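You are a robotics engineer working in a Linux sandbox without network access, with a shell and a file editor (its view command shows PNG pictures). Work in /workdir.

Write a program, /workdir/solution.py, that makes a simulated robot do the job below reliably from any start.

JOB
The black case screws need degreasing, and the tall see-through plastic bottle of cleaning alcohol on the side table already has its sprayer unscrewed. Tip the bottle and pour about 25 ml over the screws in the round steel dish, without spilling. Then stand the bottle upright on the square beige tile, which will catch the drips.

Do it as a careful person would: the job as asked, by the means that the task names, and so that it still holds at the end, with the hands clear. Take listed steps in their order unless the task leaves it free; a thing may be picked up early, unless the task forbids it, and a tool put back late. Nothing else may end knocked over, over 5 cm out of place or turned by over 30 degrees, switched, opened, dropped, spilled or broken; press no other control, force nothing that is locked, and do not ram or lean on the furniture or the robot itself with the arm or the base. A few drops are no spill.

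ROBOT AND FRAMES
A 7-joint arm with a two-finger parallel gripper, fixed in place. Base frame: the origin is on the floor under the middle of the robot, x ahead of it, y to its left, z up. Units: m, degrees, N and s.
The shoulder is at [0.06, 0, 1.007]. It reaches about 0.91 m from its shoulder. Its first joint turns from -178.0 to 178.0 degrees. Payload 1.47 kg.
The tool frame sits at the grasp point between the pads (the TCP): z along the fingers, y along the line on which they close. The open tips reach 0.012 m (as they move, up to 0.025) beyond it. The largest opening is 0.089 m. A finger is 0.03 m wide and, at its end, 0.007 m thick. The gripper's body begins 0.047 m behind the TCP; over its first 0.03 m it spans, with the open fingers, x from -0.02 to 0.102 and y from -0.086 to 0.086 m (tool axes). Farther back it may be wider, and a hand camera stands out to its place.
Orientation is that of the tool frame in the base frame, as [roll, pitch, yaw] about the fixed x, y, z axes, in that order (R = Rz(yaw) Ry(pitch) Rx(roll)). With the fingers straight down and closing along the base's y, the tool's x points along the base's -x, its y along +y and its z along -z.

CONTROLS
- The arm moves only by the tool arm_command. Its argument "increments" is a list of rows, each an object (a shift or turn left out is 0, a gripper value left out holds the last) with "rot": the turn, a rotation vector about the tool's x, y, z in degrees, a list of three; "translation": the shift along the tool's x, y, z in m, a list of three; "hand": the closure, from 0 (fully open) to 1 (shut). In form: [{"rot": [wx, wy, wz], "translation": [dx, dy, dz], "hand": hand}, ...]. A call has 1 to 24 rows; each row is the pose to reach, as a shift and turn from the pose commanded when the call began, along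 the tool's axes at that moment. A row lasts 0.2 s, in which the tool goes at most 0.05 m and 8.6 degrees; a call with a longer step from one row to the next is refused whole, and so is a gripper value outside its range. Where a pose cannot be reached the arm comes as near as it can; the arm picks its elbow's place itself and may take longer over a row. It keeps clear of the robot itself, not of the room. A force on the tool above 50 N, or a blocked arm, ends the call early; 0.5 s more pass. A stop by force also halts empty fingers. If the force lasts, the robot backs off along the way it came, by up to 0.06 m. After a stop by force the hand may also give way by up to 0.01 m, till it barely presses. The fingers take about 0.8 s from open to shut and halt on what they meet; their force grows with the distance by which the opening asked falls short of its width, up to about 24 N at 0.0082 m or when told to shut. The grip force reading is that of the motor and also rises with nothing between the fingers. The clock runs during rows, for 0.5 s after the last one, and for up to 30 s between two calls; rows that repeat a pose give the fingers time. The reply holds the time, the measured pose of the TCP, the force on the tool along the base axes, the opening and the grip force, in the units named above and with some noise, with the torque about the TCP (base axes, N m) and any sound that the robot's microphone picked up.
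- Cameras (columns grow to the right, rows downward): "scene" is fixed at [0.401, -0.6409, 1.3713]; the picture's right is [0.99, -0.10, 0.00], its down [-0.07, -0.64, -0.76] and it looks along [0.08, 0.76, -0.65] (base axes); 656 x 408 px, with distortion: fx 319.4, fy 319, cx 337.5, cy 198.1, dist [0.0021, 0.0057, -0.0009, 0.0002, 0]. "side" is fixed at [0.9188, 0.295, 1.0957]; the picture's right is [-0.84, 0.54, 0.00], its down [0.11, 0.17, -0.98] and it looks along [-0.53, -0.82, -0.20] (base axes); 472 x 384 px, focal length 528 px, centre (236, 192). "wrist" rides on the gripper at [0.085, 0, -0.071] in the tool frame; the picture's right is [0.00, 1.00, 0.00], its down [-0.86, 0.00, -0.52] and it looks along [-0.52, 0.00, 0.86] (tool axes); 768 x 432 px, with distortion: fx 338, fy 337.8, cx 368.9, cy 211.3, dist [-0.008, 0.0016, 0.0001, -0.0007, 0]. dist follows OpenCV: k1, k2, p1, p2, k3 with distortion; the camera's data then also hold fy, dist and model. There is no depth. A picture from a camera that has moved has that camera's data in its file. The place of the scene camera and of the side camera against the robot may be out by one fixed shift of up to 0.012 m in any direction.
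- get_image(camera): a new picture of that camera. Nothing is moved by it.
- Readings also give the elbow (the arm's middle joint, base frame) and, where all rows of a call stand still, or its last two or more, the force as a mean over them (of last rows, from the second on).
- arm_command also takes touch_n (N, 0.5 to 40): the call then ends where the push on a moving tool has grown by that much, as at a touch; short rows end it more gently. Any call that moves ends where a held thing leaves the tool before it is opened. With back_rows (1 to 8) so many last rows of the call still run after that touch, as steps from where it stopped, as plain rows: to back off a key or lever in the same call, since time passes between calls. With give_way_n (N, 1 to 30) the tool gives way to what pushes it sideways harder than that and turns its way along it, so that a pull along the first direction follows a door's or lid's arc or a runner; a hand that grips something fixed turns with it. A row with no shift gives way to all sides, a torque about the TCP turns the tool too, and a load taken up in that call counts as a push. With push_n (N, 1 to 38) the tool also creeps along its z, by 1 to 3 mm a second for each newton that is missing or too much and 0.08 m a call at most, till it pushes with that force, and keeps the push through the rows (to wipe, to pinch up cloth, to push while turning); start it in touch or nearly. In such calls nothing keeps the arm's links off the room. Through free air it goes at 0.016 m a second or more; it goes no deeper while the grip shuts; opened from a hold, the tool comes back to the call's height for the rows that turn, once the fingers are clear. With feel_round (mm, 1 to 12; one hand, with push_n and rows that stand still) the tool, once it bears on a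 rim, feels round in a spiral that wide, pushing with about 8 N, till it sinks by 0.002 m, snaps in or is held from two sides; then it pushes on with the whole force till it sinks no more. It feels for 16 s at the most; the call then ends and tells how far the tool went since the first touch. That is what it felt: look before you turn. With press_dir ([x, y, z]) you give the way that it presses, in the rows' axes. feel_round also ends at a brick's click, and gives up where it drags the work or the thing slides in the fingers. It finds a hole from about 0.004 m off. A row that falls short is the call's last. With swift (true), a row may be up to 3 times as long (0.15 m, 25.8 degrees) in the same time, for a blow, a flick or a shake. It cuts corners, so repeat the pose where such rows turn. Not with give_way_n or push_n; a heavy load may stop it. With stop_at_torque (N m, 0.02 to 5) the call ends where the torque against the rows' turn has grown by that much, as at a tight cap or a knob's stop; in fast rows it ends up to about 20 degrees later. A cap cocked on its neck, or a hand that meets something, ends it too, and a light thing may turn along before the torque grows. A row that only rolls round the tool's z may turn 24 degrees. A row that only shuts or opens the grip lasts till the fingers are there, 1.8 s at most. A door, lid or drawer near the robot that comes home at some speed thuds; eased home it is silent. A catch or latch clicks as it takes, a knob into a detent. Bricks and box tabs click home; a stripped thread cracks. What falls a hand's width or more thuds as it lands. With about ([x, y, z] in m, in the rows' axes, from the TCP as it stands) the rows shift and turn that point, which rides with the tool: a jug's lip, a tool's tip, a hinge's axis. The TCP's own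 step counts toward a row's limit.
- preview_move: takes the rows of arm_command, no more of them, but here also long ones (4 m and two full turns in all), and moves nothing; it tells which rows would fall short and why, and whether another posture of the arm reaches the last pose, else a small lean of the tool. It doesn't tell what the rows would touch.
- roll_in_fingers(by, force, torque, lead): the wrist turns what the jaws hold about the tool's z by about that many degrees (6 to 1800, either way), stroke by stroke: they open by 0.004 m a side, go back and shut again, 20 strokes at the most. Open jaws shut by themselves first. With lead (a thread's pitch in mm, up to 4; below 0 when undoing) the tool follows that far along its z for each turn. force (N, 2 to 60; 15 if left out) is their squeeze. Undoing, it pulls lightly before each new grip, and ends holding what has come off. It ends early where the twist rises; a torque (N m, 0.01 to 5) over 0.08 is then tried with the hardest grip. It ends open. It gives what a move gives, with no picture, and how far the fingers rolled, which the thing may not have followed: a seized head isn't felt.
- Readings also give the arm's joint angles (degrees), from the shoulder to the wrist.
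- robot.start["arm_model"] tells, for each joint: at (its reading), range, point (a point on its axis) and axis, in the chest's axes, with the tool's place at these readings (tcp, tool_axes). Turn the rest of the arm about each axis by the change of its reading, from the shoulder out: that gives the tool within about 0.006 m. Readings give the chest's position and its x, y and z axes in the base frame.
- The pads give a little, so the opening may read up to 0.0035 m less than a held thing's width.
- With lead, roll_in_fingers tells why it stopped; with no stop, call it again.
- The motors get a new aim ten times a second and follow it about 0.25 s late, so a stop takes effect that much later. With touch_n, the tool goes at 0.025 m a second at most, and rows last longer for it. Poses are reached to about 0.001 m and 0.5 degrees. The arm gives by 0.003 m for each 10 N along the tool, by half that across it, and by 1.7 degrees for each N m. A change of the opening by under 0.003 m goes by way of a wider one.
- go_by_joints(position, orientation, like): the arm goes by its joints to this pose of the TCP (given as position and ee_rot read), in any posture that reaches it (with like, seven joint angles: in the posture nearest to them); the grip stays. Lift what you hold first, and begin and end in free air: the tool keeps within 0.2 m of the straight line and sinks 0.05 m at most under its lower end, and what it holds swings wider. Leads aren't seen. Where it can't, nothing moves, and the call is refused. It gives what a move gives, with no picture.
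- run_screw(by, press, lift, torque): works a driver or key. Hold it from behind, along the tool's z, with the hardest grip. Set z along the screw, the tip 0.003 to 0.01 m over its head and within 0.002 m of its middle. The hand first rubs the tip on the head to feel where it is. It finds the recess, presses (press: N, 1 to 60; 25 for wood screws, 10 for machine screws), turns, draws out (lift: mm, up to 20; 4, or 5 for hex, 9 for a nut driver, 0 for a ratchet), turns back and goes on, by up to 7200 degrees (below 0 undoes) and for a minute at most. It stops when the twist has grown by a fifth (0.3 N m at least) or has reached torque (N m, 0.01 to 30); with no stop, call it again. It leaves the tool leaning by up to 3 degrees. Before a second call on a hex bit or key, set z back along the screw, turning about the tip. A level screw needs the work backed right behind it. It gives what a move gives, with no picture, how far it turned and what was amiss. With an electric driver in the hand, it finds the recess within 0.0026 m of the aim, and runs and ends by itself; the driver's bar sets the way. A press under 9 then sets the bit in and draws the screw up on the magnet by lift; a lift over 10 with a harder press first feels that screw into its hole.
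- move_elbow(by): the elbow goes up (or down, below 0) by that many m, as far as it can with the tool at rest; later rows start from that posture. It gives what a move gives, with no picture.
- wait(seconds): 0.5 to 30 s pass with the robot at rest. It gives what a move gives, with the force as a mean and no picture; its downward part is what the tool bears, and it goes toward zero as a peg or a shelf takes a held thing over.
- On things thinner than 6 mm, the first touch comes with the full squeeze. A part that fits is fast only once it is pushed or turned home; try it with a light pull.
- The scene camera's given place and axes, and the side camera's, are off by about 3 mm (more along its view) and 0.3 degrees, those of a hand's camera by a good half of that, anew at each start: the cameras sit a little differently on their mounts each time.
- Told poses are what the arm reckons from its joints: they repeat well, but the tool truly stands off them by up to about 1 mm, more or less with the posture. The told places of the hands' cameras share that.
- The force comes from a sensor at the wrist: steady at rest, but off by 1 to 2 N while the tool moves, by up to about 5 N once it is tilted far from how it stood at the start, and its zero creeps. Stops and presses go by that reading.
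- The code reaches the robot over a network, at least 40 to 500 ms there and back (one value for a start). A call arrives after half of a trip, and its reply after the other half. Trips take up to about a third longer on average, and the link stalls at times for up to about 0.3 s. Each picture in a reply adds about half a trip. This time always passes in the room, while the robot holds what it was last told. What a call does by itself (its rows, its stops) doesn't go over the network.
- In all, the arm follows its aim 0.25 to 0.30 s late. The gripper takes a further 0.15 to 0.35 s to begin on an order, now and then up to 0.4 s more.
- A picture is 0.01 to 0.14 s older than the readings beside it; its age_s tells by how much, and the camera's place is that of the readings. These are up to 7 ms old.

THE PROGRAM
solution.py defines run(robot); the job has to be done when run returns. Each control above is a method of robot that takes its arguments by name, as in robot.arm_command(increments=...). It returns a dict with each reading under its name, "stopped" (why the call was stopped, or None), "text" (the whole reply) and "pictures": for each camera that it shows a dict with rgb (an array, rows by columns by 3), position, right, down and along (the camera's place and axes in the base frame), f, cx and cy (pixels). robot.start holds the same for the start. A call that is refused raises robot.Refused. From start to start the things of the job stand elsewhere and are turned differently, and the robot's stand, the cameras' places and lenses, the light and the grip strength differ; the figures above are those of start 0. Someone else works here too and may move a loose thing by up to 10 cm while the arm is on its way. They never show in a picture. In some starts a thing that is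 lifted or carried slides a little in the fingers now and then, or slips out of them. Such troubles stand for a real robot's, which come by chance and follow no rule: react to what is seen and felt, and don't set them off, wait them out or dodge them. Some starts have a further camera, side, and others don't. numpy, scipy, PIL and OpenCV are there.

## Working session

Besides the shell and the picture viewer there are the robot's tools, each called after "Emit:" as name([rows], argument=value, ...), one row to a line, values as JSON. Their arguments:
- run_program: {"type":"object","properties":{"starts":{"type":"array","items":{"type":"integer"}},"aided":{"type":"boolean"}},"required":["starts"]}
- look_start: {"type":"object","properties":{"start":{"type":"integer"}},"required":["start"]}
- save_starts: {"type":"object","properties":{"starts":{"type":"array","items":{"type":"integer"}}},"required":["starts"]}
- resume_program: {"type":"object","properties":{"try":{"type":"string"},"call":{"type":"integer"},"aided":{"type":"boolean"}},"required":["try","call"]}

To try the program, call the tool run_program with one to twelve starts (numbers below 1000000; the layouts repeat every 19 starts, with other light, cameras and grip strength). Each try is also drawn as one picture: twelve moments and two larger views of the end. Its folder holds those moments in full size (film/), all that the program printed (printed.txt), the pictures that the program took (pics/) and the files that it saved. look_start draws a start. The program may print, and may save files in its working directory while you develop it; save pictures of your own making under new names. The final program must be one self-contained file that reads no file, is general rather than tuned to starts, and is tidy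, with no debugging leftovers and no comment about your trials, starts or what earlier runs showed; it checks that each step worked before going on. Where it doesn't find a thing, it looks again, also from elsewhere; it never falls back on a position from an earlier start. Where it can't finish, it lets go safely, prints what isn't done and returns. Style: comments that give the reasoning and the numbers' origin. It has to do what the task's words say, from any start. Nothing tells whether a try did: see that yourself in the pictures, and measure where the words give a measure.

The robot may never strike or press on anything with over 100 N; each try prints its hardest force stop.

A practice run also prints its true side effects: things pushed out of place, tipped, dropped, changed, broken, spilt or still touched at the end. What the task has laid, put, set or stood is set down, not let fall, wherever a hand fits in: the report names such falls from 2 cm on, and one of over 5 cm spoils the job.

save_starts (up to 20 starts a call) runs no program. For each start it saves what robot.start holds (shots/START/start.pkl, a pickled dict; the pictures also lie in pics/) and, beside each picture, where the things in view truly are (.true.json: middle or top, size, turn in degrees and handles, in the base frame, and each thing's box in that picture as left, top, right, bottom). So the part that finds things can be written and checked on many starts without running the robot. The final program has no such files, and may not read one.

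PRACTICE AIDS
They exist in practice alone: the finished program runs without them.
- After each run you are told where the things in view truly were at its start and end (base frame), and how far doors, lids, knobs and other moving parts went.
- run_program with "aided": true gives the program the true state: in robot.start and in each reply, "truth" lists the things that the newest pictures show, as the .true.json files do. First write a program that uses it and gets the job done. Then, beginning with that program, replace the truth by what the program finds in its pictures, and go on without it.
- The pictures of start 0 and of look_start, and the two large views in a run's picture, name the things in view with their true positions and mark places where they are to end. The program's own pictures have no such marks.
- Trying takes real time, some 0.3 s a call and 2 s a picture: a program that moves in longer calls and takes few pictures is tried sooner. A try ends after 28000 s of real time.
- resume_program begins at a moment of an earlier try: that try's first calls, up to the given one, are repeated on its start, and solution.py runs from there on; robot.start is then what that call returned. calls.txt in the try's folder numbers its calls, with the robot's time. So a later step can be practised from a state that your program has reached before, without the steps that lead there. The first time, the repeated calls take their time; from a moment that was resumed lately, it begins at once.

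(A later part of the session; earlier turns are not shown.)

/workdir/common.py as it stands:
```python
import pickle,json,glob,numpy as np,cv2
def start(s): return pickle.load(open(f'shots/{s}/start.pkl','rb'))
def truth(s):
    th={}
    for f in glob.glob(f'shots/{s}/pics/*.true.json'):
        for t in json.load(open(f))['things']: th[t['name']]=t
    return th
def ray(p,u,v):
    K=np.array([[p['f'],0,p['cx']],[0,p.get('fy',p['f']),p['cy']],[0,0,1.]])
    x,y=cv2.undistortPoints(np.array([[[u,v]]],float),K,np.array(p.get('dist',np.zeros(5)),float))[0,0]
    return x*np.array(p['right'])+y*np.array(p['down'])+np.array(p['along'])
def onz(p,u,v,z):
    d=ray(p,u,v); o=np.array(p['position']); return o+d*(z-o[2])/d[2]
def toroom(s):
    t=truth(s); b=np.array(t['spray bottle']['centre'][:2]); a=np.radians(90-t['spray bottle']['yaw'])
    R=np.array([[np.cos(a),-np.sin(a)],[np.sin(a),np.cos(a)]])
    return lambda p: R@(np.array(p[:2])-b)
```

```bash
cd /workdir; cat > exp_base.py <<'E'
import numpy as np, cv2, pickle, json
from scipy.spatial.transform import Rotation as Rot
from scipy.optimize import least_squares
np.set_printoptions(precision=4,suppress=True,linewidth=200)
UP=np.array([0,0,1.])
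def rot(axis,deg): return Rot.from_rotvec(np.radians(deg)*np.array(axis,float)/np.linalg.norm(axis)).as_matrix()
def level(az,pitch): return rot(UP,az)@rot([0,1,0],pitch)@np.array([[0,0,1.],[0,-1,0],[1,0,0]])
def hd(az): return np.array([np.cos(np.radians(az)),np.sin(np.radians(az)),0])
class Arm:
    def __init__(s,robot):
        s.robot=robot; st=robot.start; s.last=st; s.sync(); s.log=[]; s.hand=0
        if 'arm_model' in st:
            m=st['arm_model']; s.at=np.array(m['at']); s.rng=np.array(m['range']); s.pt=np.array(m['point']); s.ax=np.array(m['axis']); s.tcp=np.array(m['tcp']); s.R0=np.array(m['tool_axes']).T; s.ch=np.array(st['chest position'])
    def meas(s,r=None):
        r=r or s.last
        return np.array(r['position']),Rot.from_euler('xyz',r['ee_rot'],degrees=True).as_matrix()
    def sync(s): s.p,s.R=s.meas()
    def fk(s,q):
        R=np.eye(3); t=np.zeros(3)
        for i in range(7):
            Ri=rot(s.ax[i],q[i]-s.at[i]); t=R@(s.pt[i]-Ri@s.pt[i])+t; R=R@Ri
        return R@s.tcp+t+s.ch,R@s.R0
    def ik(s,p,R,q0):
        def f(q):
            a,b=s.fk(q); return np.r_[(a-p)*1000,Rot.from_matrix(b@R.T).as_rotvec()*300,(q-q0)*0.003]
        r=least_squares(f,np.clip(q0,s.rng[:,0]+1,s.rng[:,1]-1),bounds=(s.rng[:,0],s.rng[:,1])); return r.x,np.linalg.norm(r.fun[:6])
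    def note(s,tag,r):
        s.last=r; s.log.append((tag,r))
        print(tag,'t',r['t'],r['position'],r['ee_rot'],'F',r['wrist_force'],'M',r['moment'],'w',r['gripper_width'],r['gripper_force'],r.get('joint angles'),r['stopped'] or '',list(r.get('pictures',{})))
    def follow(s,poses,tag='',**kw):
        for i in range(0,len(poses),24):
            ch=poses[i:i+24]
            rows=[{'translation':(s.R.T@(p-s.p)).tolist(),'rot':Rot.from_matrix(s.R.T@R).as_rotvec(degrees=True).tolist(),'hand':s.hand} for p,R in ch]
            r=s.robot.arm_command(increments=rows,**kw); s.note(tag,r)
            if r['stopped']: print(r['text']); s.sync(); return r
            s.p,s.R=ch[-1]
        return r
    def move(s,p,R=None,v=0.03,w=6,tag='move',about=np.zeros(3),**kw):
        R=s.R if R is None else R; p=np.array(p,float)
        rv=Rot.from_matrix(R@s.R.T).as_rotvec()
        n=int(max(1,np.ceil(np.linalg.norm(p-s.p)/v),np.ceil(np.degrees(np.linalg.norm(rv))/w)))
        a0=s.p+s.R@about; a1=p+R@about
        out=[]
        for f in np.arange(1,n+1)/n:
            Rf=Rot.from_rotvec(rv*f).as_matrix()@s.R; out.append((a0+(a1-a0)*f-Rf@about,Rf))
        return s.follow(out,tag,**kw)
    def grip(s,h): s.hand=h; return s.follow([(s.p,s.R)]*2,'grip')
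    def joints(s,p,R,like):
        r=s.robot.go_by_joints(position=list(map(float,p)),orientation=Rot.from_matrix(R).as_euler('xyz',degrees=True).tolist(),like=list(map(float,like))); s.note('joints',r); s.sync(); return r
    def look(s,cam='wrist',tag='look'):
        r=s.robot.get_image(camera=cam); s.log.append((tag,r)); return r
    def wait(s,t,tag='wait'): r=s.robot.wait(seconds=t); s.note(tag,r); return r
    def save(s): pickle.dump(s.log,open('log.pkl','wb'))
def things(r): return {t['name']:t for t in r.get('truth',[])}
E
cat > exp1.py <<'E'
def run(robot):
    A=Arm(robot)
    try: go(A,robot)
    finally: A.save()
def go(A,robot):
    T=things(robot.start); sh=np.array([.06,0,0])
    b=np.array(T['spray bottle']['centre']); d=np.array(T['screw dish']['centre']); t=np.array(T['ceramic tile']['centre'])
    az=np.degrees(np.arctan2(b[1],b[0]-.06)); azt=np.degrees(np.arctan2(t[1],t[0]-.06))
    r=A.move(sh+0.42*hd(azt)+1.13*UP); print(r['text']); print(r.keys())
    p=sh+0.45*hd(azt)+1.10*UP; R=level(azt,30)
    q,e=A.ik(p,R,np.array([azt,0,0,130,0,-10,0.])); r=A.joints(p,R,q); print(r['text'])
    r=A.look(); print(r['text']); print(r.keys())
    u=hd(az); b0=np.r_[b[:2],0]
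    A.move(b0-0.13*u+0.93*UP,level(az,20)); A.look()
    A.move(b0-0.08*u+0.885*UP); A.look()
    A.move(b0-0.003*u+0.875*UP,v=0.015); A.look()
    for i in range(3): r=A.wait(2)
    print(r['text'])
    A.grip(1); A.look(); A.wait(2)
    A.move(A.p+0.05*UP,v=0.01); A.look()
    for i in range(5): r=A.wait(2)
    print(r['truth'] if 'truth' in r else None)
    A.look('side'); A.look('scene')
E
cat exp_base.py exp1.py > solution.py
```

```text
(no output)
```

Emit:
run_program(starts=[0], aided=true)

```text
start 0: the program ran to its end; ended at 45 s after 24 calls; force stops 0; side effects: spray bottle is still touched; picture: runs/002_start0/film.png
truly, at the start (base frame, m): spray bottle middle [0.643, -0.46, 0.865], turned 135.0 degrees; screw dish middle [0.553, -0.397, 0.793], turned 111.0 degrees; ceramic tile middle [0.651, -0.269, 0.784], turned 135.0 degrees; black mains lead middle [0.396, -0.451, 0.787]; appliance connector middle [0.399, -0.52, 0.785], turned 135.0 degrees; black plug middle [0.48, -0.481, 0.801], turned -45.0 degrees
truly, at the end (base frame, m): spray bottle middle [0.643, -0.461, 0.915], turned 135.0 degrees; screw dish middle [0.553, -0.397, 0.793], turned 111.0 degrees; ceramic tile middle [0.651, -0.269, 0.784], turned 135.0 degrees; power strip switch middle [0.724, -0.559, 0.826], turned to -12.0 degrees (shut -12.0, open 12.0); back cover screw middle [0.558, -0.41, 0.79], turned 111.0 degrees; television plug middle [0.679, -0.598, 0.838], turned 131.0 degrees; back cover screw middle [0.566, -0.392, 0.79], turned 111.0 degrees; back cover screw middle [0.54, -0.403, 0.79], turned 111.0 degrees; back cover screw middle [0.548, -0.384, 0.79], turned 111.0 degrees; travel adaptor middle [0.515, -0.516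, 0.807], turned -45.0 degrees; wire reel middle [0.554, -0.574, 0.806], turned 145.0 degrees; black plug middle [0.48, -0.481, 0.801], turned -45.0 degrees; power strip middle [0.649, -0.624, 0.801], turned 131.0 degrees; black mains lead middle [0.396, -0.451, 0.787]; appliance connector middle [0.399, -0.52, 0.785], turned 135.0 degrees; thermocouple probe middle [0.893, -0.386, 0.799], turned 148.0 degrees
truly, parts that move: power strip switch turns from -12 (shut) to 12 (open) degrees: -12 at the start, -12 to -12 on the way, -12 at the end
6.1, 42.3, -3.3, 106.1, -1.6, -38.4, 3.3]  []
[{'name': 'spray bottle', 'centre': [0.643, -0.461, 0.915], 'size': [0.067, 0.066, 0.17], 'yaw': 135.0, 'tilt': 0, 'foot_top_z': [0.83, 1.0]}, {'name': 'screw dish', 'centre': [0.553, -0.397, 0.793], 'size': [0.084, 0.082, 0.025], 'yaw': 111.0, 'tilt': 0, 'foot_top_z': [0.78, 0.805]}, {'name': 'ceramic tile', 'centre': [0.651, -0.269, 0.784], 'size': [0.1, 0.1, 0.008], 'yaw': 135.0, 'tilt': 0, 'foot_top_z': [0.78, 0.788]}, {'name': 'power strip switch', 'centre': [0.724, -0.559, 0.826], 'handles': [[0.725, -0.558, 0.829]], 'moves': 'turns', 'axis': [0.66, -0.75, 0.0], 'pivot': [0.724, -0.559, 0.823], 'now': -12.0, 'shut_open': [-12.0, 12.0]}, {'name': 'back cover screw', 'centre': [0.558, -0.41, 0.79], 'size': [0.009, 0.009, 0.013], 'yaw': 111.0, 'tilt': 0, 'foot_top_z': [0.784, 0.797]}, {'name': 'television plug', 'centre': [0.679, -0.598, 0.838], 'size': [0.034, 0.034, 0.03], 'yaw': 131.0, 'tilt': 0, 'foot_top_z': [0.823, 0.853]}, {'name': 'back cover screw', 'centre': [0.566, -0.392, 0.79], 'size': [0.009, 0.009, 0.013], 'yaw': 111.0, 'tilt': 0, 'foot_top_z': [0.784, 0.797]}, {'name': 'back cover screw', 'centre': [0.54, -0.403, 0.79], 'size': [0.009, 0.009, 0.013], 'yaw': 111.0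, 'tilt': 0, 'foot_top_z': [0.784, 0.797]}, {'name': 'back cover screw', 'centre': [0.548, -0.384, 0.79], 'size': [0.009, 0.009, 0.013], 'yaw': 111.0, 'tilt': 0, 'foot_top_z': [0.784, 0.797]}, {'name': 'travel adaptor', 'centre': [0.515, -0.516, 0.807], 'size': [0.055, 0.04, 0.058], 'yaw': -45.0, 'tilt': 90, 'foot_top_z': [0.78, 0.835]}, {'name': 'wire reel', 'centre': [0.554, -0.574, 0.806], 'size': [0.08, 0.078, 0.053], 'yaw': 145.0, 'tilt': 0, 'foot_top_z': [0.78, 0.833]}, {'name': 'black plug', 'centre': [0.48, -0.481, 0.801], 'size': [0.037, 0.037, 0.04], 'yaw': -45.0, 'tilt': 90, 'foot_top_z': [0.782, 0.819]}, {'name': 'power strip', 'centre': [0.649, -0.624, 0.801], 'size': [0.05, 0.25, 0.043], 'yaw': 131.0, 'tilt': 0, 'foot_top_z': [0.78, 0.823]}, {'name': 'black mains lead', 'centre': [0.396, -0.451, 0.787], 'corners': [[0.38, -0.507, 0.784], [0.466, -0.468, 0.801], [0.408, -0.414, 0.784], [0.359, -0.444, 0.783]], 'top_z': 0.801}, {'name': 'appliance connector', 'centre': [0.399, -0.52, 0.785], 'size': [0.032, 0.016, 0.01], 'yaw': 135.0, 'tilt': 0, 'foot_top_z': [0.78, 0.79]}, {'name': 'thermocouple probe', 'centre': [0.893, -0.386, 0.799], 'size': [0.106, 0.016, 0.022], 'yaw': 148.0, 'tilt': 0, 'foot_top_z': [0.788, 0.81]}]
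```

```bash
cd /workdir; ls runs/002_start0 runs/002_start0/*/; cut -c1-260 runs/002_start0/printed.txt; cat runs/002_start0/calls.txt | cut -c1-150
```

```text
runs/002_start0:
calls.txt
film
film.png
log.pkl
pics
printed.txt
solution.py

runs/002_start0/film/:
00_0s.png
01_6s.png
02_12s.png
03_17s.png
04_22s.png
05_28s.png
06_28s.png
07_33s.png
08_39s.png
09_44s.png
10_45s.png
11_45s.png

runs/002_start0/pics/:
000_scene.json
000_scene.png
000_side.json
000_side.png
000_wrist.json
000_wrist.png
004_wrist.json
004_wrist.png
006_wrist.json
006_wrist.png
008_wrist.json
008_wrist.png
011_wrist.json
011_wrist.png
018_wrist.json
018_wrist.png
022_wrist.json
022_wrist.png
031_side.json
031_side.png
032_scene.json
032_scene.png
move t 2.5 [0.4424, -0.1736, 1.13] [-179.9, -0.1, -180.0] F [0.2, 0.0, 0.1] M [-0.01, 0.01, -0.01] w 0.0888 0.1 [-48.6, -10.9, 21.2, 101.0, 3.8, 89.2, 152.1]  []
t: 2.5
position: [0.4424, -0.1736, 1.13]
ee_rot: [-179.9, -0.1, -180.0]
wrist_force: [0.2, 0.0, 0.1]
moment: [-0.01, 0.01, -0.01]
gripper_width: 0.0888
gripper_force: 0.1
joint angles: [-48.6, -10.9, 21.2, 101.0, 3.8, 89.2, 152.1]
elbow: [0.0688, 0.0181, 1.3038]
joints allow a turn about the tool's z of: [20.0, -330.0]
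chest position: [-0.0002, 0.0001, 1.007]
chest axes: [[1.0, 0.0, 0.0], [0.0, 1.0, 0.0], [0.0, 0.0, 1.0]]
dict_keys(['stopped', 'text', 't', 'position', 'ee_rot', 'wrist_force', 'moment', 'gripper_width', 'gripper_force', 'joint angles', 'elbow', "joints allow a turn about the tool's z of", 'chest position', 'chest axes', 'truth', 'pictures'])
joints t 6.5 [0.4696, -0.1861, 1.1002] [-179.8, -60.0, -24.6] F [-0.8, 1.7, -0.7] M [-0.15, -0.15, -0.18] w 0.0888 0.0 [-23.6, -36.8, -2.3, 158.7, -7.0, -1.9, 5.4]  []
t: 6.5
position: [0.4696, -0.1861, 1.1002]
ee_rot: [-179.8, -60.0, -24.6]
wrist_force: [-0.8, 1.7, -0.7]
moment: [-0.15, -0.15, -0.18]
gripper_width: 0.0888
gripper_force: 0.0
joint angles: [-23.6, -36.8, -2.3, 158.7, -7.0, -1.9, 5.4]
elbow: [-0.063, 0.0522, 1.273]
chest position: [-0.0002, 0.0001, 1.007]
chest axes: [[1.0, 0.0, 0.0], [0.0, 1.0, 0.0], [0.0, 0.0, 1.0]]
taken
dict_keys(['stopped', 'text', 'taken', 'truth', 'pictures'])
move t 9.5 [0.5408, -0.3809, 0.9295] [-179.7, -70.1, -38.7] F [-1.3, 1.7, -1.8] M [-0.22, -0.27, -0.09] w 0.0888 0.0 [-35.5, 26.7, -3.5, 135.8, -1.0, -52.6, 2.1]  []
move t 11.3 [0.5801, -0.4112, 0.8851] [-179.8, -70.1, -38.6] F [-1.0, 1.8, -2.1] M [-0.26, -0.29, -0.12] w 0.0888 0.0 [-35.7, 39.4, -3.3, 122.8, -0.8, -52.3, 2.6]  []
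move t 13.8 [0.6403, -0.4588, 0.8749] [-179.8, -70.1, -38.6] F [-1.0, 2.0, -1.4] M [-0.21, -0.22, -0.15] w 0.0888 0.0 [-36.2, 49.6, -3.1, 103.4, -1.1, -43.0, 3.2]  []
wait t 16.9 [0.6402, -0.4587, 0.8752] [-179.8, -70.1, -38.6] F [-0.9, 1.8, -1.8] M [-0.25, -0.25, -0.14] w 0.0888 0.0 [-36.2, 49.5, -3.2, 103.4, -1.1, -43.0, 3.1]  []
wait t 19.7 [0.6402, -0.4587, 0.8752] [-179.8, -70.1, -38.6] F [-1.0, 2.0, -1.5] M [-0.22, -0.23, -0.15] w 0.0888 0.0 [-36.2, 49.5, -3.2, 103.4, -1.1, -43.0, 3.1]  []
wait t 22.5 [0.6402, -0.4587, 0.8752] [-179.8, -70.1, -38.6] F [-1.1, 2.0, -1.5] M [-0.22, -0.23, -0.14] w 0.0888 0.1 [-36.2, 49.5, -3.2, 103.4, -1.0, -43.0, 3.1]  []
t: 22.5
position: [0.6402, -0.4587, 0.8752]
ee_rot: [-179.8, -70.1, -38.6]
wrist_force: [-1.1, 2.0, -1.5]
mean force: [-1.01, 1.81, -1.68]
moment: [-0.22, -0.23, -0.14]
gripper_width: 0.0888
gripper_force: 0.1
joint angles: [-36.2, 49.5, -3.2, 103.4, -1.0, -43.0, 3.1]
elbow: [0.2659, -0.1539, 1.1569]
chest position: [-0.0002, 0.0001, 1.007]
chest axes: [[1.0, 0.0, 0.0], [0.0, 1.0, 0.0], [0.0, 0.0, 1.0]]
grip t 24.8 [0.6404, -0.4586, 0.8753] [179.9, -70.1, -38.3] F [-0.8, 1.8, -1.7] M [-0.24, -0.22, -0.11] w 0.066 23.3 [-36.1, 49.5, -3.2, 103.4, -1.0, -43.0, 3.1]  []
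wait t 28.1 [0.6404, -0.4586, 0.8753] [179.9, -70.1, -38.3] F [-0.8, 1.9, -1.6] M [-0.23, -0.22, -0.13] w 0.066 23.7 [-36.1, 49.5, -3.2, 103.4, -1.0, -43.0, 3.1]  []
move t 30.1 [0.64, -0.4589, 0.9253] [180.0, -70.1, -38.4] F [-0.9, 1.9, -3.4] M [-0.23, -0.23, -0.15] w 0.066 24.0 [-36.1, 42.2, -3.3, 106.1, -1.6, -38.4, 3.3]  []
wait t 33.2 [0.6399, -0.4589, 0.9249] [-179.9, -70.1, -38.4] F [-0.9, 1.9, -3.3] M [-0.22, -0.22, -0.15] w 0.066 24.2 [-36.1, 42.3, -3.3, 106.1, -1.6, -38.4, 3.3]  []
wait t 36.0 [0.6399, -0.4589, 0.9249] [-179.9, -70.1, -38.4] F [-0.7, 1.9, -3.2] M [-0.2, -0.2, -0.17] w 0.066 24.4 [-36.1, 42.3, -3.3, 106.1, -1.6, -38.4, 3.3]  []
wait t 38.8 [0.6399, -0.4589, 0.9249] [-179.9, -70.1, -38.4] F [-0.9, 1.5, -3.2] M [-0.19, -0.22, -0.1] w 0.066 23.6 [-36.1, 42.3, -3.3, 106.1, -1.6, -38.4, 3.3]  []
wait t 41.6 [0.6399, -0.4589, 0.9249] [-179.9, -70.1, -38.4] F [-0.9, 1.6, -3.1] M [-0.19, -0.21, -0.12] w 0.066 23.8 [-36.1, 42.3, -3.3, 106.1, -1.6, -38.4, 3.3]  []
wait t 44.4 [0.6399, -0.4589, 0.9249] [-179.9, -70.1, -38.4] F [-1.0, 1.7, -3.3] M [-0.21, -0.22, -0.11] w 0.066 23.6 [-36.1, 42.3, -3.3, 106.1, -1.6, -38.4, 3.3]  []
[{'name': 'spray bottle', 'centre': [0.643, -0.461, 0.915], 'size': [0.067, 0.066, 0.17], 'yaw': 135.0, 'tilt': 0, 'foot_top_z': [0.83, 1.0]}, {'name': 'screw dish', 'centre': [0.553, -0.397, 0.793], 'size': [0.084, 0.082, 0.025], 'yaw': 111.0, 'tilt': 0, 'foo
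1 2.5 s arm_command
2 6.5 s go_by_joints
3 6.8 s get_image
4 9.5 s arm_command
5 9.8 s get_image
6 11.3 s arm_command
7 11.5 s get_image
8 13.8 s arm_command
9 14.1 s get_image
10 16.9 s wait
11 19.7 s wait
12 22.5 s wait
13 24.8 s arm_command
14 25.2 s get_image
15 28.1 s wait
16 30.1 s arm_command
17 30.3 s get_image
18 33.2 s wait
19 36.0 s wait
20 38.8 s wait
21 41.6 s wait
22 44.4 s wait
23 44.7 s get_image
24 45.1 s get_image
```

View /workdir/runs/002_start0/film.png

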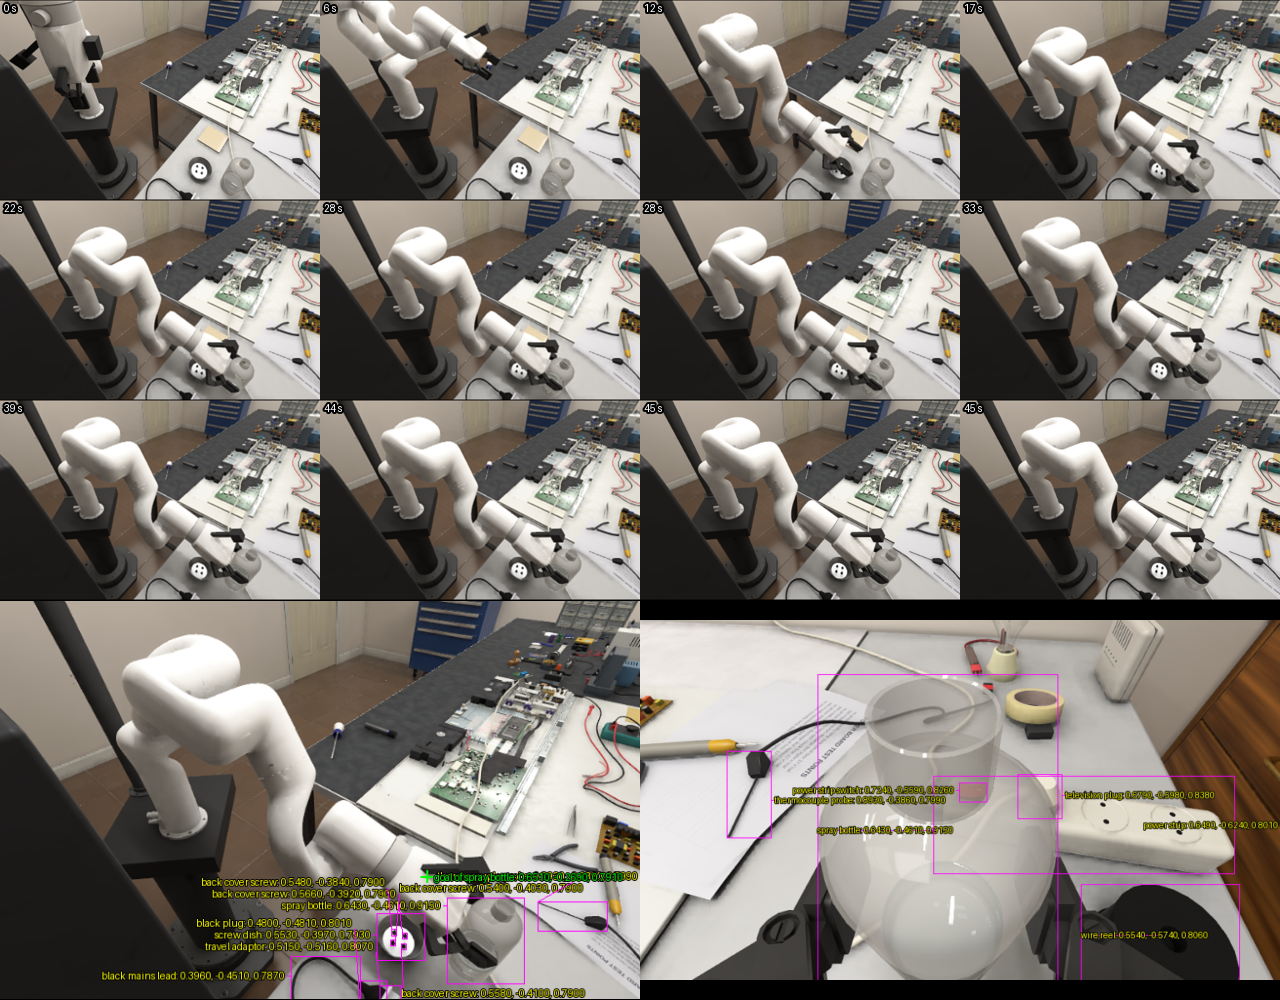

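```bash
cd /workdir; cat > mont.py <<'E'
import sys
from PIL import Image,ImageDraw
def mont(files,cols,w,out='/tmp/m.png'):
    ims=[Image.open(f).convert('RGB') for f in files]
    h=int(w*9/16); rows=(len(ims)+cols-1)//cols
    W=Image.new('RGB',(w*cols,h*rows))
    for i,im in enumerate(ims):
        s=min(w/im.width,h/im.height); im=im.resize((int(im.width*s),int(im.height*s)),Image.BICUBIC)
        ImageDraw.Draw(im).text((3,3),'/'.join(files[i].split('/')[-3::2]),fill=(255,0,0))
        W.paste(im,((i%cols)*w,(i//cols)*h))
    W.save(out)
if __name__=='__main__': mont(sys.argv[3:],int(sys.argv[1]),int(sys.argv[2]))
E
python3 mont.py 2 768 runs/002_start0/pics/0{04,06,08,11,18,22}_wrist.png
python3 - <<'E'
import pickle
L=pickle.load(open('/workdir/runs/002_start0/log.pkl','rb'))
for tag,r in L:
    if 'mean force' in r: print(tag,r['t'],r['mean force'])
print(L[2][1]['taken'], L[2][1]['pictures']['wrist'].keys())
E
```

```text
wait 16.9 [-1.0, 1.81, -1.67]
wait 19.7 [-0.96, 1.8, -1.66]
wait 22.5 [-1.01, 1.81, -1.68]
grip 24.8 [-0.89, 1.95, -1.61]
wait 28.1 [-0.83, 2.0, -1.61]
wait 33.2 [-1.0, 1.81, -3.27]
wait 36.0 [-0.93, 1.8, -3.26]
wait 38.8 [-0.91, 1.7, -3.24]
wait 41.6 [-1.02, 1.72, -3.18]
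wait 44.4 [-1.0, 1.7, -3.2]
 dict_keys(['position', 'right', 'down', 'along', 'f', 'cx', 'cy', 'fy', 'dist', 'model', 'age_s', 'rgb'])
```

View /tmp/m.png

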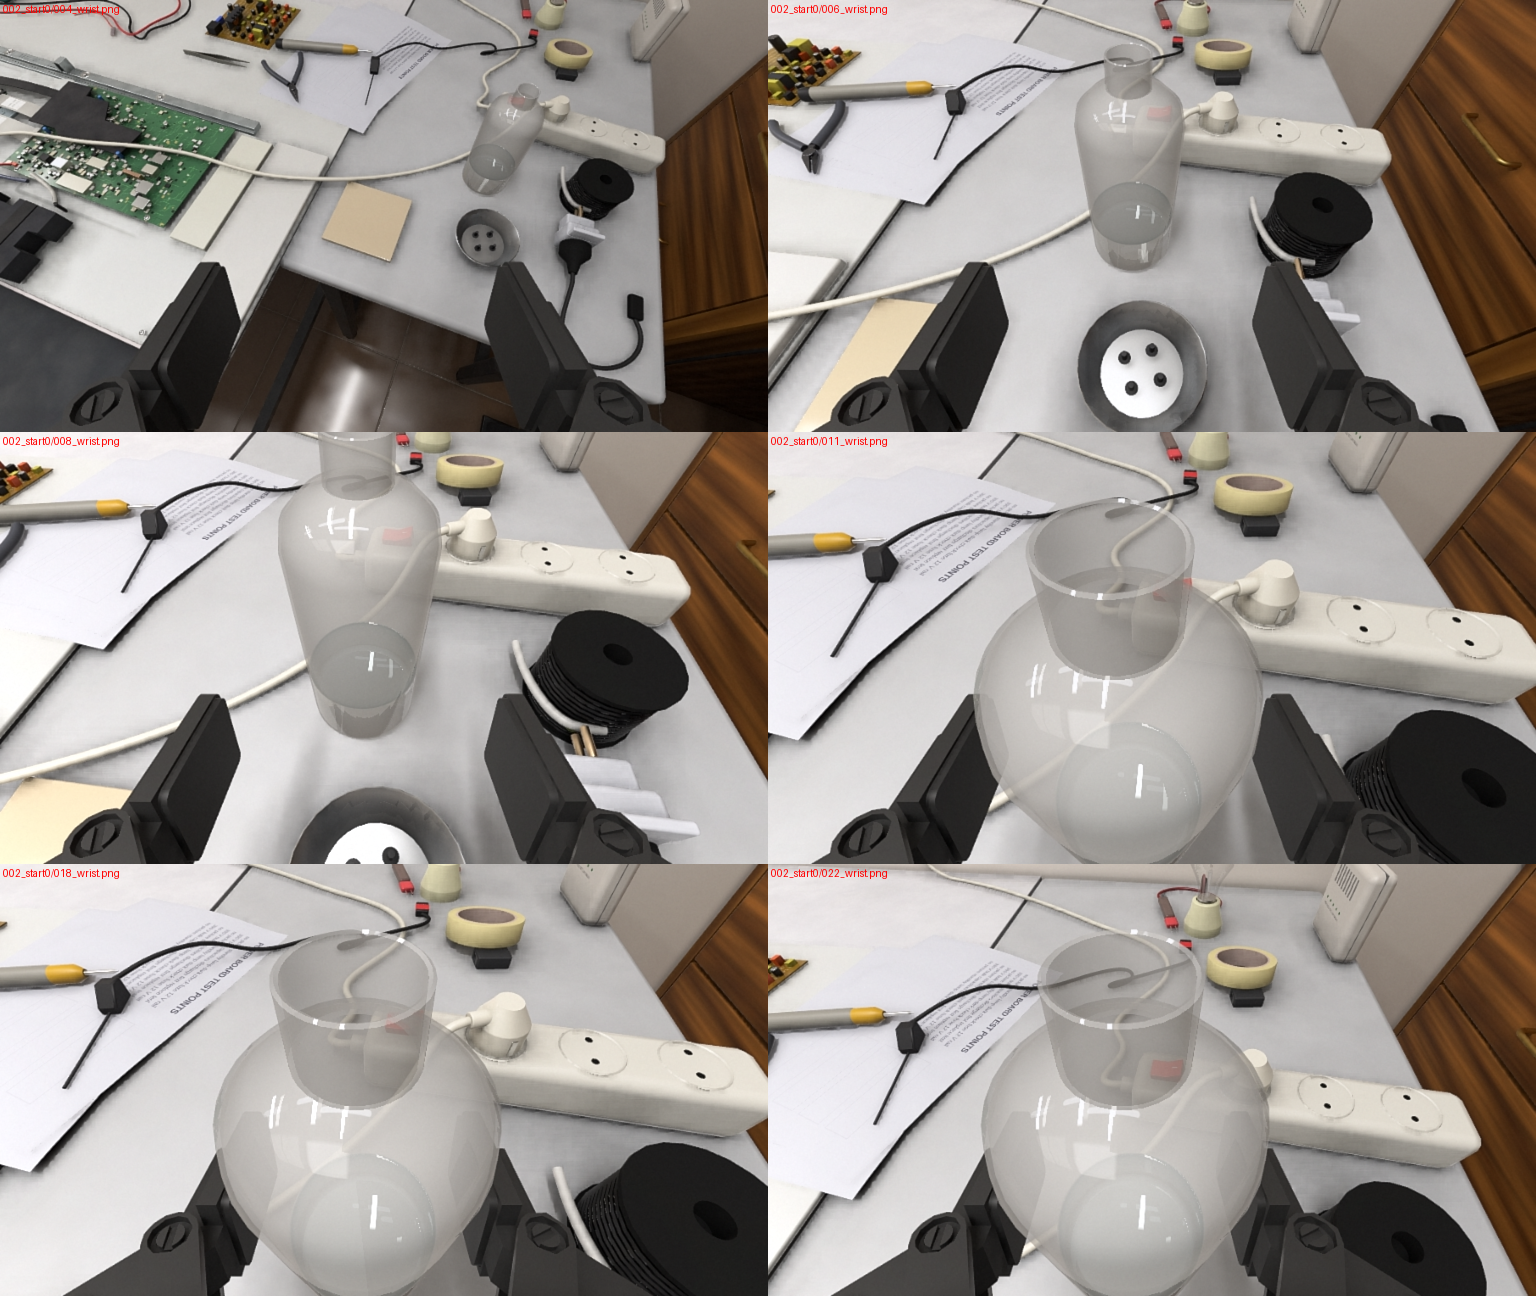

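```bash
cd /workdir; cat >> common.py <<'E'
def proj(p,X):
    X=np.asarray(X,float)-p['position']; z=X@p['along']; x=X@p['right']/z; y=X@p['down']/z
    k1,k2,p1,p2,k3=p.get('dist',np.zeros(5)); r=x*x+y*y; g=1+r*(k1+r*(k2+r*k3))
    return np.stack([p['cx']+p['f']*(x*g+2*p1*x*y+p2*(r+2*x*x)),p['cy']+p.get('fy',p['f'])*(y*g+p1*(r+2*y*y)+2*p2*x*y)],-1)
def circ(c,r,z,n=60):
    a=np.linspace(0,2*np.pi,n,endpoint=False); return np.c_[c[0]+r*np.cos(a),c[1]+r*np.sin(a),np.full(n,z)]
def zoom(p,box,s,curves,gain=None):
    l,t,r,b=box; im=p['rgb'][t:b,l:r].astype(np.float32)
    if gain: im=np.clip((im-np.median(im))*gain+140,0,255)
    im=cv2.resize(im.astype(np.uint8),None,fx=s,fy=s,interpolation=cv2.INTER_CUBIC)
    for X,col in curves:
        for u,v in proj(p,X): cv2.circle(im,(int(round((u-l+.5)*s-.5)),int(round((v-t+.5)*s-.5))),1,col,-1)
    return im
def show(ims,out='/tmp/m.png'):
    h=max(i.shape[0] for i in ims); cv2.imwrite(out,np.hstack([np.pad(i,((0,h-i.shape[0]),(0,0),(0,0))) for i in ims])[...,::-1])
def looks(run):
    L=pickle.load(open(f'runs/{run}/log.pkl','rb')); return [(tag,r) for tag,r in L if r.get('pictures')]
E
python3 - <<'E'
from common import *
L=[r['pictures'].get('wrist') for t,r in looks('002_start0')]
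b=[0.6435,-0.4598]; d=[.553,-.397]
R=(255,0,0);G=(0,160,0);B=(0,0,255)
cur=[(circ(b,.0135,.95),R),(circ(b,.0135,.931),R),(circ(b,.033,.905),G),(circ(b,.033,.785),G),(circ(b,.0315,.825),B),(circ(d,.041,.805),R),(circ(d,.027,.783),G)]
show([zoom(L[1],(290,30,450,432),3,cur,2),zoom(L[2],(260,0,460,400),3,cur,2),zoom(L[3],(190,40,510,432),3,cur,2)])
E
```

```text
(no output)
```

View /tmp/m.png

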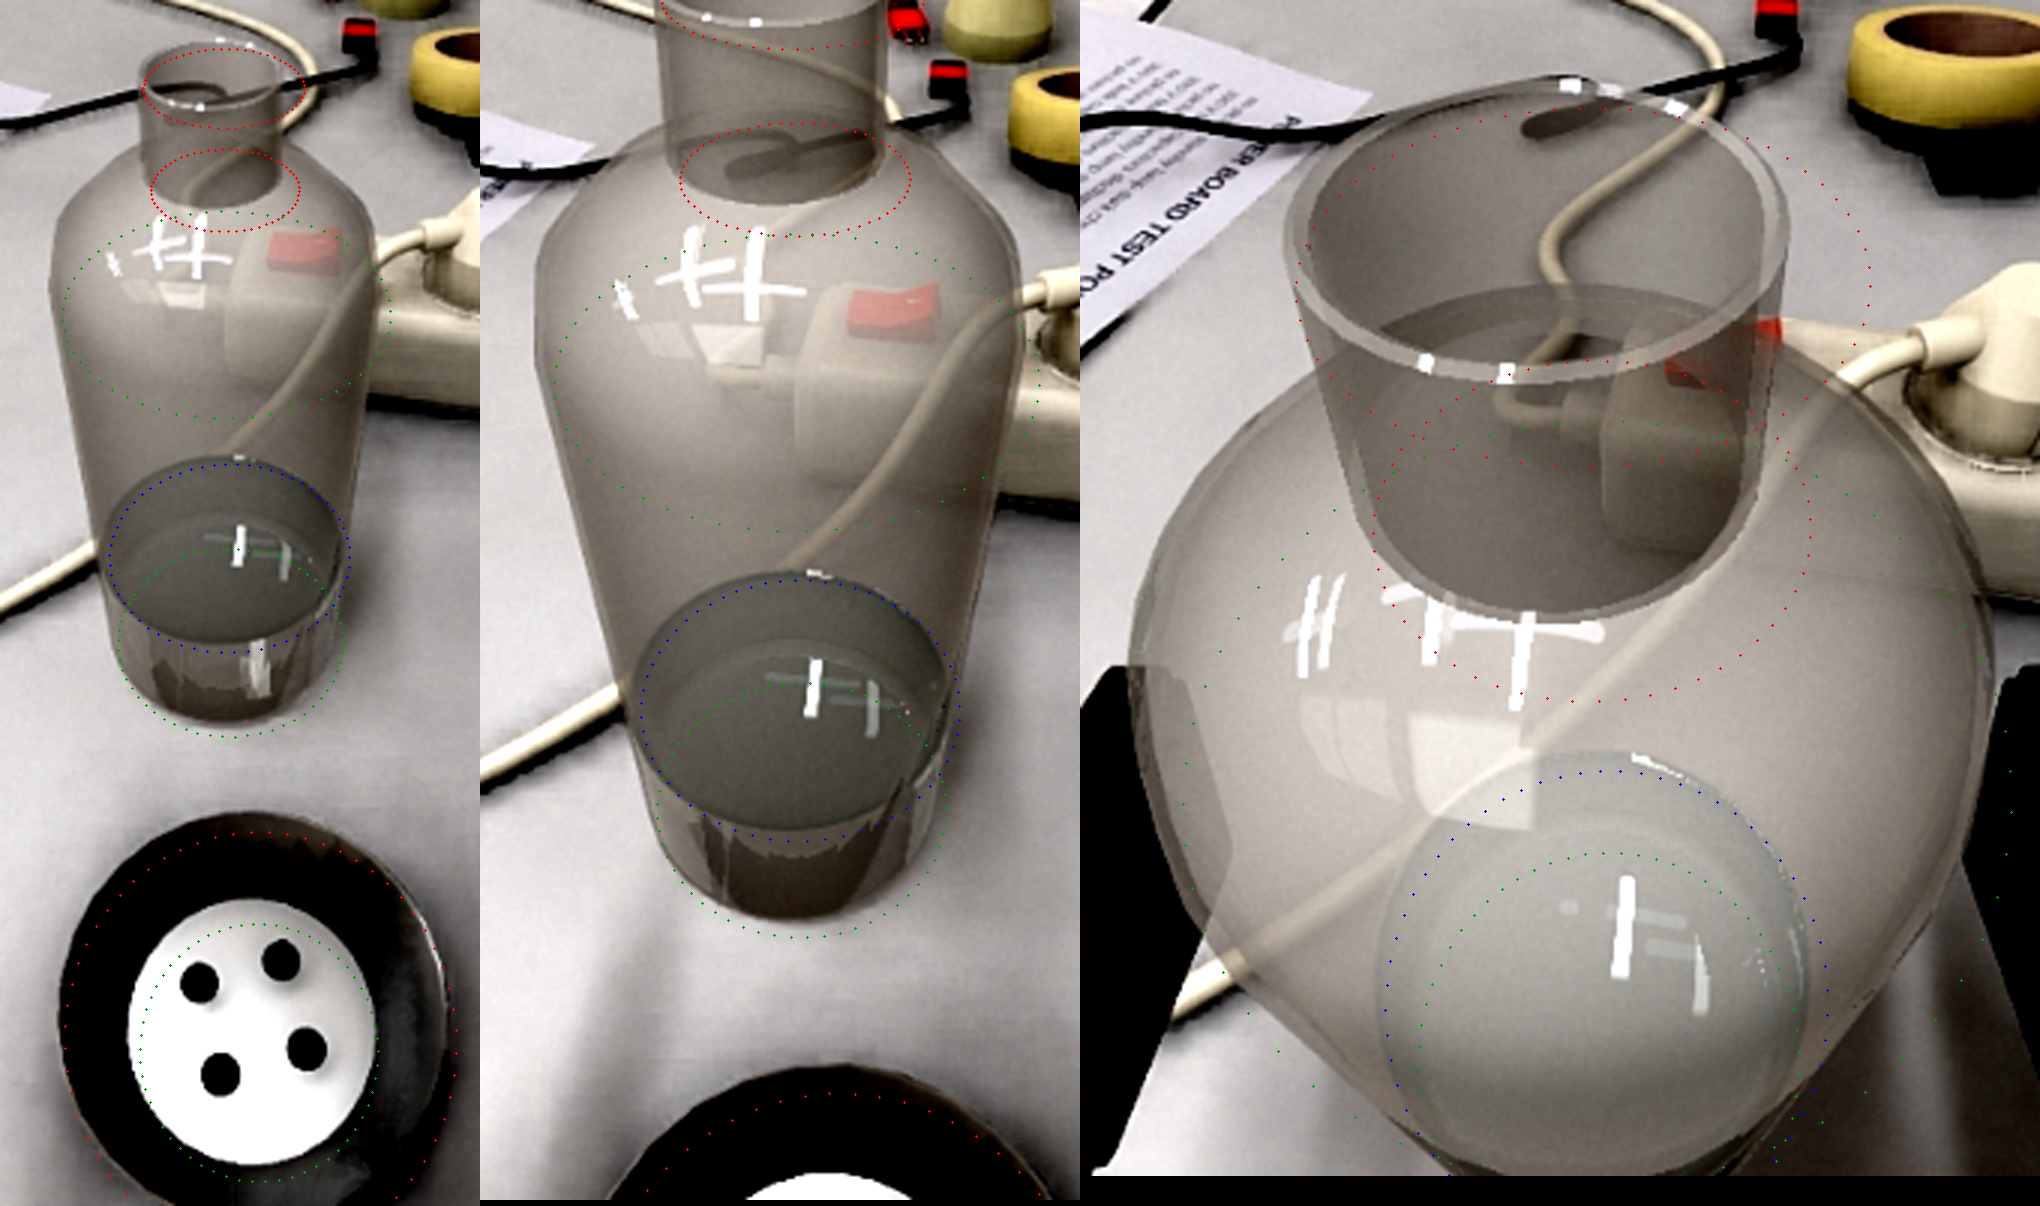

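```bash
cd /workdir; cat > exp2.py <<'E'
def run(robot):
    A=Arm(robot)
    try: go(A,robot)
    finally: A.save()
def go(A,robot):
    T=things(robot.start); sh=np.array([.06,0,0])
    b=np.array(T['spray bottle']['centre']); d=np.array(T['screw dish']['centre']); t=np.array(T['ceramic tile']['centre'])
    az=np.degrees(np.arctan2(b[1],b[0]-.06)); azt=np.degrees(np.arctan2(t[1],t[0]-.06))
    r=A.move(sh+0.42*hd(azt)+1.13*UP)
    p=sh+0.45*hd(azt)+1.10*UP; R=level(azt,30)
    q,e=A.ik(p,R,np.array([azt,0,0,130,0,-10,0.])); r=A.joints(p,R,q)
    u=hd(az); b0=np.r_[b[:2],0]
    A.move(b0-0.13*u+0.93*UP,level(az,20))
    A.move(b0-0.08*u+0.885*UP)
    A.move(b0-0.003*u+0.875*UP,v=0.015)
    A.grip(1); R0=A.R.copy(); m=R0.T@(b0+0.95*UP-A.p); bx=R0.T@UP
    A.move(A.p+0.05*UP,v=0.01); A.look()
    for i in range(3): A.wait(5,'up')
    azd=np.degrees(np.arctan2(d[1],d[0]-.06))
    def pose(th,f=1):
        yaw=(azd-az)-45*f; dirn=hd(az-58+yaw); a=np.cross(UP,dirn)
        R=rot(a,th)@rot(UP,yaw)@R0
        lip=np.r_[d[:2],0.845]-0.008*dirn
        lip[2]=max(0.845,0.83+0.17*np.cos(np.radians(th))+0.02*np.sin(np.radians(th)))
        mouth=lip-0.0125*(rot(a,th)@dirn)
        return mouth-R@m,R
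    A.move(*pose(0,0),v=0.015,w=3)
    A.follow([pose(th,min(1,th/70)) for th in np.arange(2.5,75.1,2.5)],'tilt')
    A.look(tag='75'); A.look('side'); A.wait(5,'75')
    last=75
    for th in [78,80,82,84,85,86,87,88,89,90,91,92,93]:
        A.follow([pose(x) for x in np.linspace(last,th,4)[1:]],'tilt'); last=th
        A.look(tag=str(th)); r=A.wait(4,str(th)); print('   tilt',np.degrees(np.arccos((A.meas()[1]@bx)[2])),r['mean force'])
    A.look('side'); A.look('scene')
    A.follow([pose(th) for th in np.arange(91,74,-2)],'back'); A.look(tag='75'); A.wait(5,'75')
    A.follow([pose(th,min(1,th/70)) for th in np.arange(72.5,-.1,-2.5)],'back'); A.look()
    A.move(b0-0.003*u+0.925*UP,R0,v=0.015,w=3); A.look()
    for i in range(3): A.wait(5,'up')
    A.move(b0-0.003*u+0.8755*UP,v=0.01); A.grip(0); A.move(b0-0.08*u+0.885*UP,v=0.015); A.look(); A.move(b0-0.13*u+0.93*UP); r=A.look()
    print([t for t in r['truth'] if t['name'] in('spray bottle','screw dish')])
E
cat exp_base.py exp2.py > solution.py
```

```text
(no output)
```

Emit:
run_program(starts=[0], aided=true)

```text
start 0: the program ran to its end; ended at 183 s after 75 calls; force stops 0; side effects: none; picture: runs/003_start0/film.png
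truly, at the start (base frame, m): spray bottle middle [0.643, -0.46, 0.865], turned 135.0 degrees; screw dish middle [0.553, -0.397, 0.793], turned 111.0 degrees; ceramic tile middle [0.651, -0.269, 0.784], turned 135.0 degrees; black mains lead middle [0.396, -0.451, 0.787]; appliance connector middle [0.399, -0.52, 0.785], turned 135.0 degrees; black plug middle [0.48, -0.481, 0.801], turned -45.0 degrees
truly, at the end (base frame, m): spray bottle middle [0.643, -0.461, 0.865], turned 135.0 degrees; screw dish middle [0.553, -0.397, 0.793], turned 111.0 degrees; ceramic tile middle [0.651, -0.269, 0.784], turned 135.0 degrees; back cover screw middle [0.548, -0.384, 0.79], turned 111.0 degrees; back cover screw middle [0.54, -0.403, 0.79], turned 111.0 degrees; back cover screw middle [0.566, -0.392, 0.79], turned 111.0 degrees; back cover screw middle [0.558, -0.41, 0.79], turned 111.0 degrees; black plug middle [0.48, -0.481, 0.801], turned -45.0 degrees; travel adaptor middle [0.515, -0.516, 0.807], turned -45.0 degrees; black mains lead middle [0.396, -0.451, 0.787]; wire reel middle [0.554, -0.574, 0.806], turned 145.0 degrees; appliance connector middle [0.399, -0.52, 0.785], turned 135.0 degrees; television plug middle [0.679, -0.598, 0.838], turned 131.0 degrees; power strip switch middle [0.724, -0.559, 0.826], turned to -12.0 degrees (shut -12.0, open 12.0); power strip middle [0.649, -0.624, 0.801], turned 131.0 degrees; thermocouple probe middle [0.893, -0.386, 0.799], turned 148.0 degrees
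truly, parts that move: power strip switch turns from -12 (shut) to 12 (open) degrees: -12 at the start, -12 to -12 on the way, -12 at the end
 []
93 t 137.2 [0.6161, -0.345, 0.8628] [-119.5, 13.2, -124.6] F [-1.6, 1.7, -2.4] M [-0.17, -0.2, -0.11] w 0.066 23.3 [-62.9, 42.1, 36.2, 124.4, 7.7, -41.6, 75.5]  []
   tilt 92.90101657020635 [-1.4, 1.51, -2.63]
back t 140.7 [0.6173, -0.3443, 0.8871] [-124.5, -3.9, -125.2] F [-1.4, 1.0, -3.1] M [-0.21, -0.21, -0.01] w 0.066 23.3 [-41.2, 31.5, 20.0, 121.4, 33.2, -32.6, 55.6]  []
75 t 146.8 [0.6174, -0.344, 0.8866] [-124.6, -3.8, -125.2] F [-1.1, 1.4, -3.1] M [-0.24, -0.2, -0.07] w 0.066 23.1 [-41.3, 31.5, 20.0, 121.4, 33.2, -32.7, 55.7]  []
back t 152.4 [0.5618, -0.3575, 0.9297] [-154.8, -59.2, -71.2] F [-1.3, 1.2, -2.9] M [-0.21, -0.22, -0.02] w 0.066 23.5 [-26.4, 22.0, -2.9, 134.2, 18.1, -39.1, 7.3]  []
back t 154.4 [0.5525, -0.3755, 0.9241] [-179.3, -69.9, -39.6] F [-1.3, 1.3, -3.3] M [-0.19, -0.25, -0.05] w 0.066 23.9 [-33.3, 28.1, -3.2, 134.3, 2.5, -52.3, 1.1]  []
move t 157.4 [0.6409, -0.4581, 0.9244] [179.5, -70.1, -37.9] F [-1.6, 1.8, -3.7] M [-0.26, -0.31, -0.06] w 0.066 24.2 [-36.0, 42.5, -3.2, 105.9, -0.9, -38.5, 2.6]  []
up t 163.5 [0.6405, -0.4582, 0.9247] [179.4, -70.1, -37.8] F [-1.6, 1.6, -3.4] M [-0.22, -0.28, -0.05] w 0.066 24.1 [-36.0, 42.4, -3.2, 106.0, -1.0, -38.5, 2.6]  []
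up t 169.3 [0.6405, -0.4582, 0.9247] [179.4, -70.1, -37.8] F [-1.5, 1.5, -3.3] M [-0.21, -0.27, -0.05] w 0.066 23.8 [-36.0, 42.4, -3.2, 106.0, -1.0, -38.5, 2.6]  []
up t 175.1 [0.6405, -0.4582, 0.9247] [179.4, -70.1, -37.8] F [-1.6, 1.5, -3.3] M [-0.22, -0.28, -0.05] w 0.066 24.1 [-36.0, 42.4, -3.2, 106.0, -1.0, -38.5, 2.6]  []
move t 176.9 [0.6409, -0.4587, 0.8755] [179.4, -70.2, -37.9] F [-1.5, 1.2, -2.8] M [-0.18, -0.24, -0.03] w 0.066 24.1 [-36.0, 49.6, -3.2, 103.3, -0.7, -43.1, 2.7]  []
grip t 178.7 [0.6404, -0.4589, 0.8754] [179.6, -70.1, -38.0] F [-1.2, 1.6, -1.4] M [-0.19, -0.22, -0.09] w 0.0888 0.0 [-36.1, 49.5, -3.2, 103.4, -0.8, -43.1, 2.8]  []
move t 180.8 [0.5805, -0.4112, 0.8846] [179.6, -70.2, -38.0] F [-1.5, 1.4, -1.7] M [-0.22, -0.26, -0.05] w 0.0888 0.1 [-35.3, 39.6, -3.6, 122.7, -0.5, -52.5, 2.5]  []
move t 182.9 [0.5407, -0.3797, 0.9296] [179.6, -70.1, -38.0] F [-1.2, 1.3, -1.5] M [-0.19, -0.23, -0.06] w 0.0888 0.0 [-34.6, 26.7, -4.1, 135.9, -0.6, -52.7, 2.0]  []
[{'name': 'spray bottle', 'centre': [0.643, -0.461, 0.865], 'size': [0.067, 0.066, 0.17], 'yaw': 135.0, 'tilt': 0, 'foot_top_z': [0.78, 0.95]}, {'name': 'screw dish', 'centre': [0.553, -0.397, 0.793], 'size': [0.084, 0.082, 0.025], 'yaw': 111.0, 'tilt': 0, 'foot_top_z': [0.78, 0.805]}]
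```

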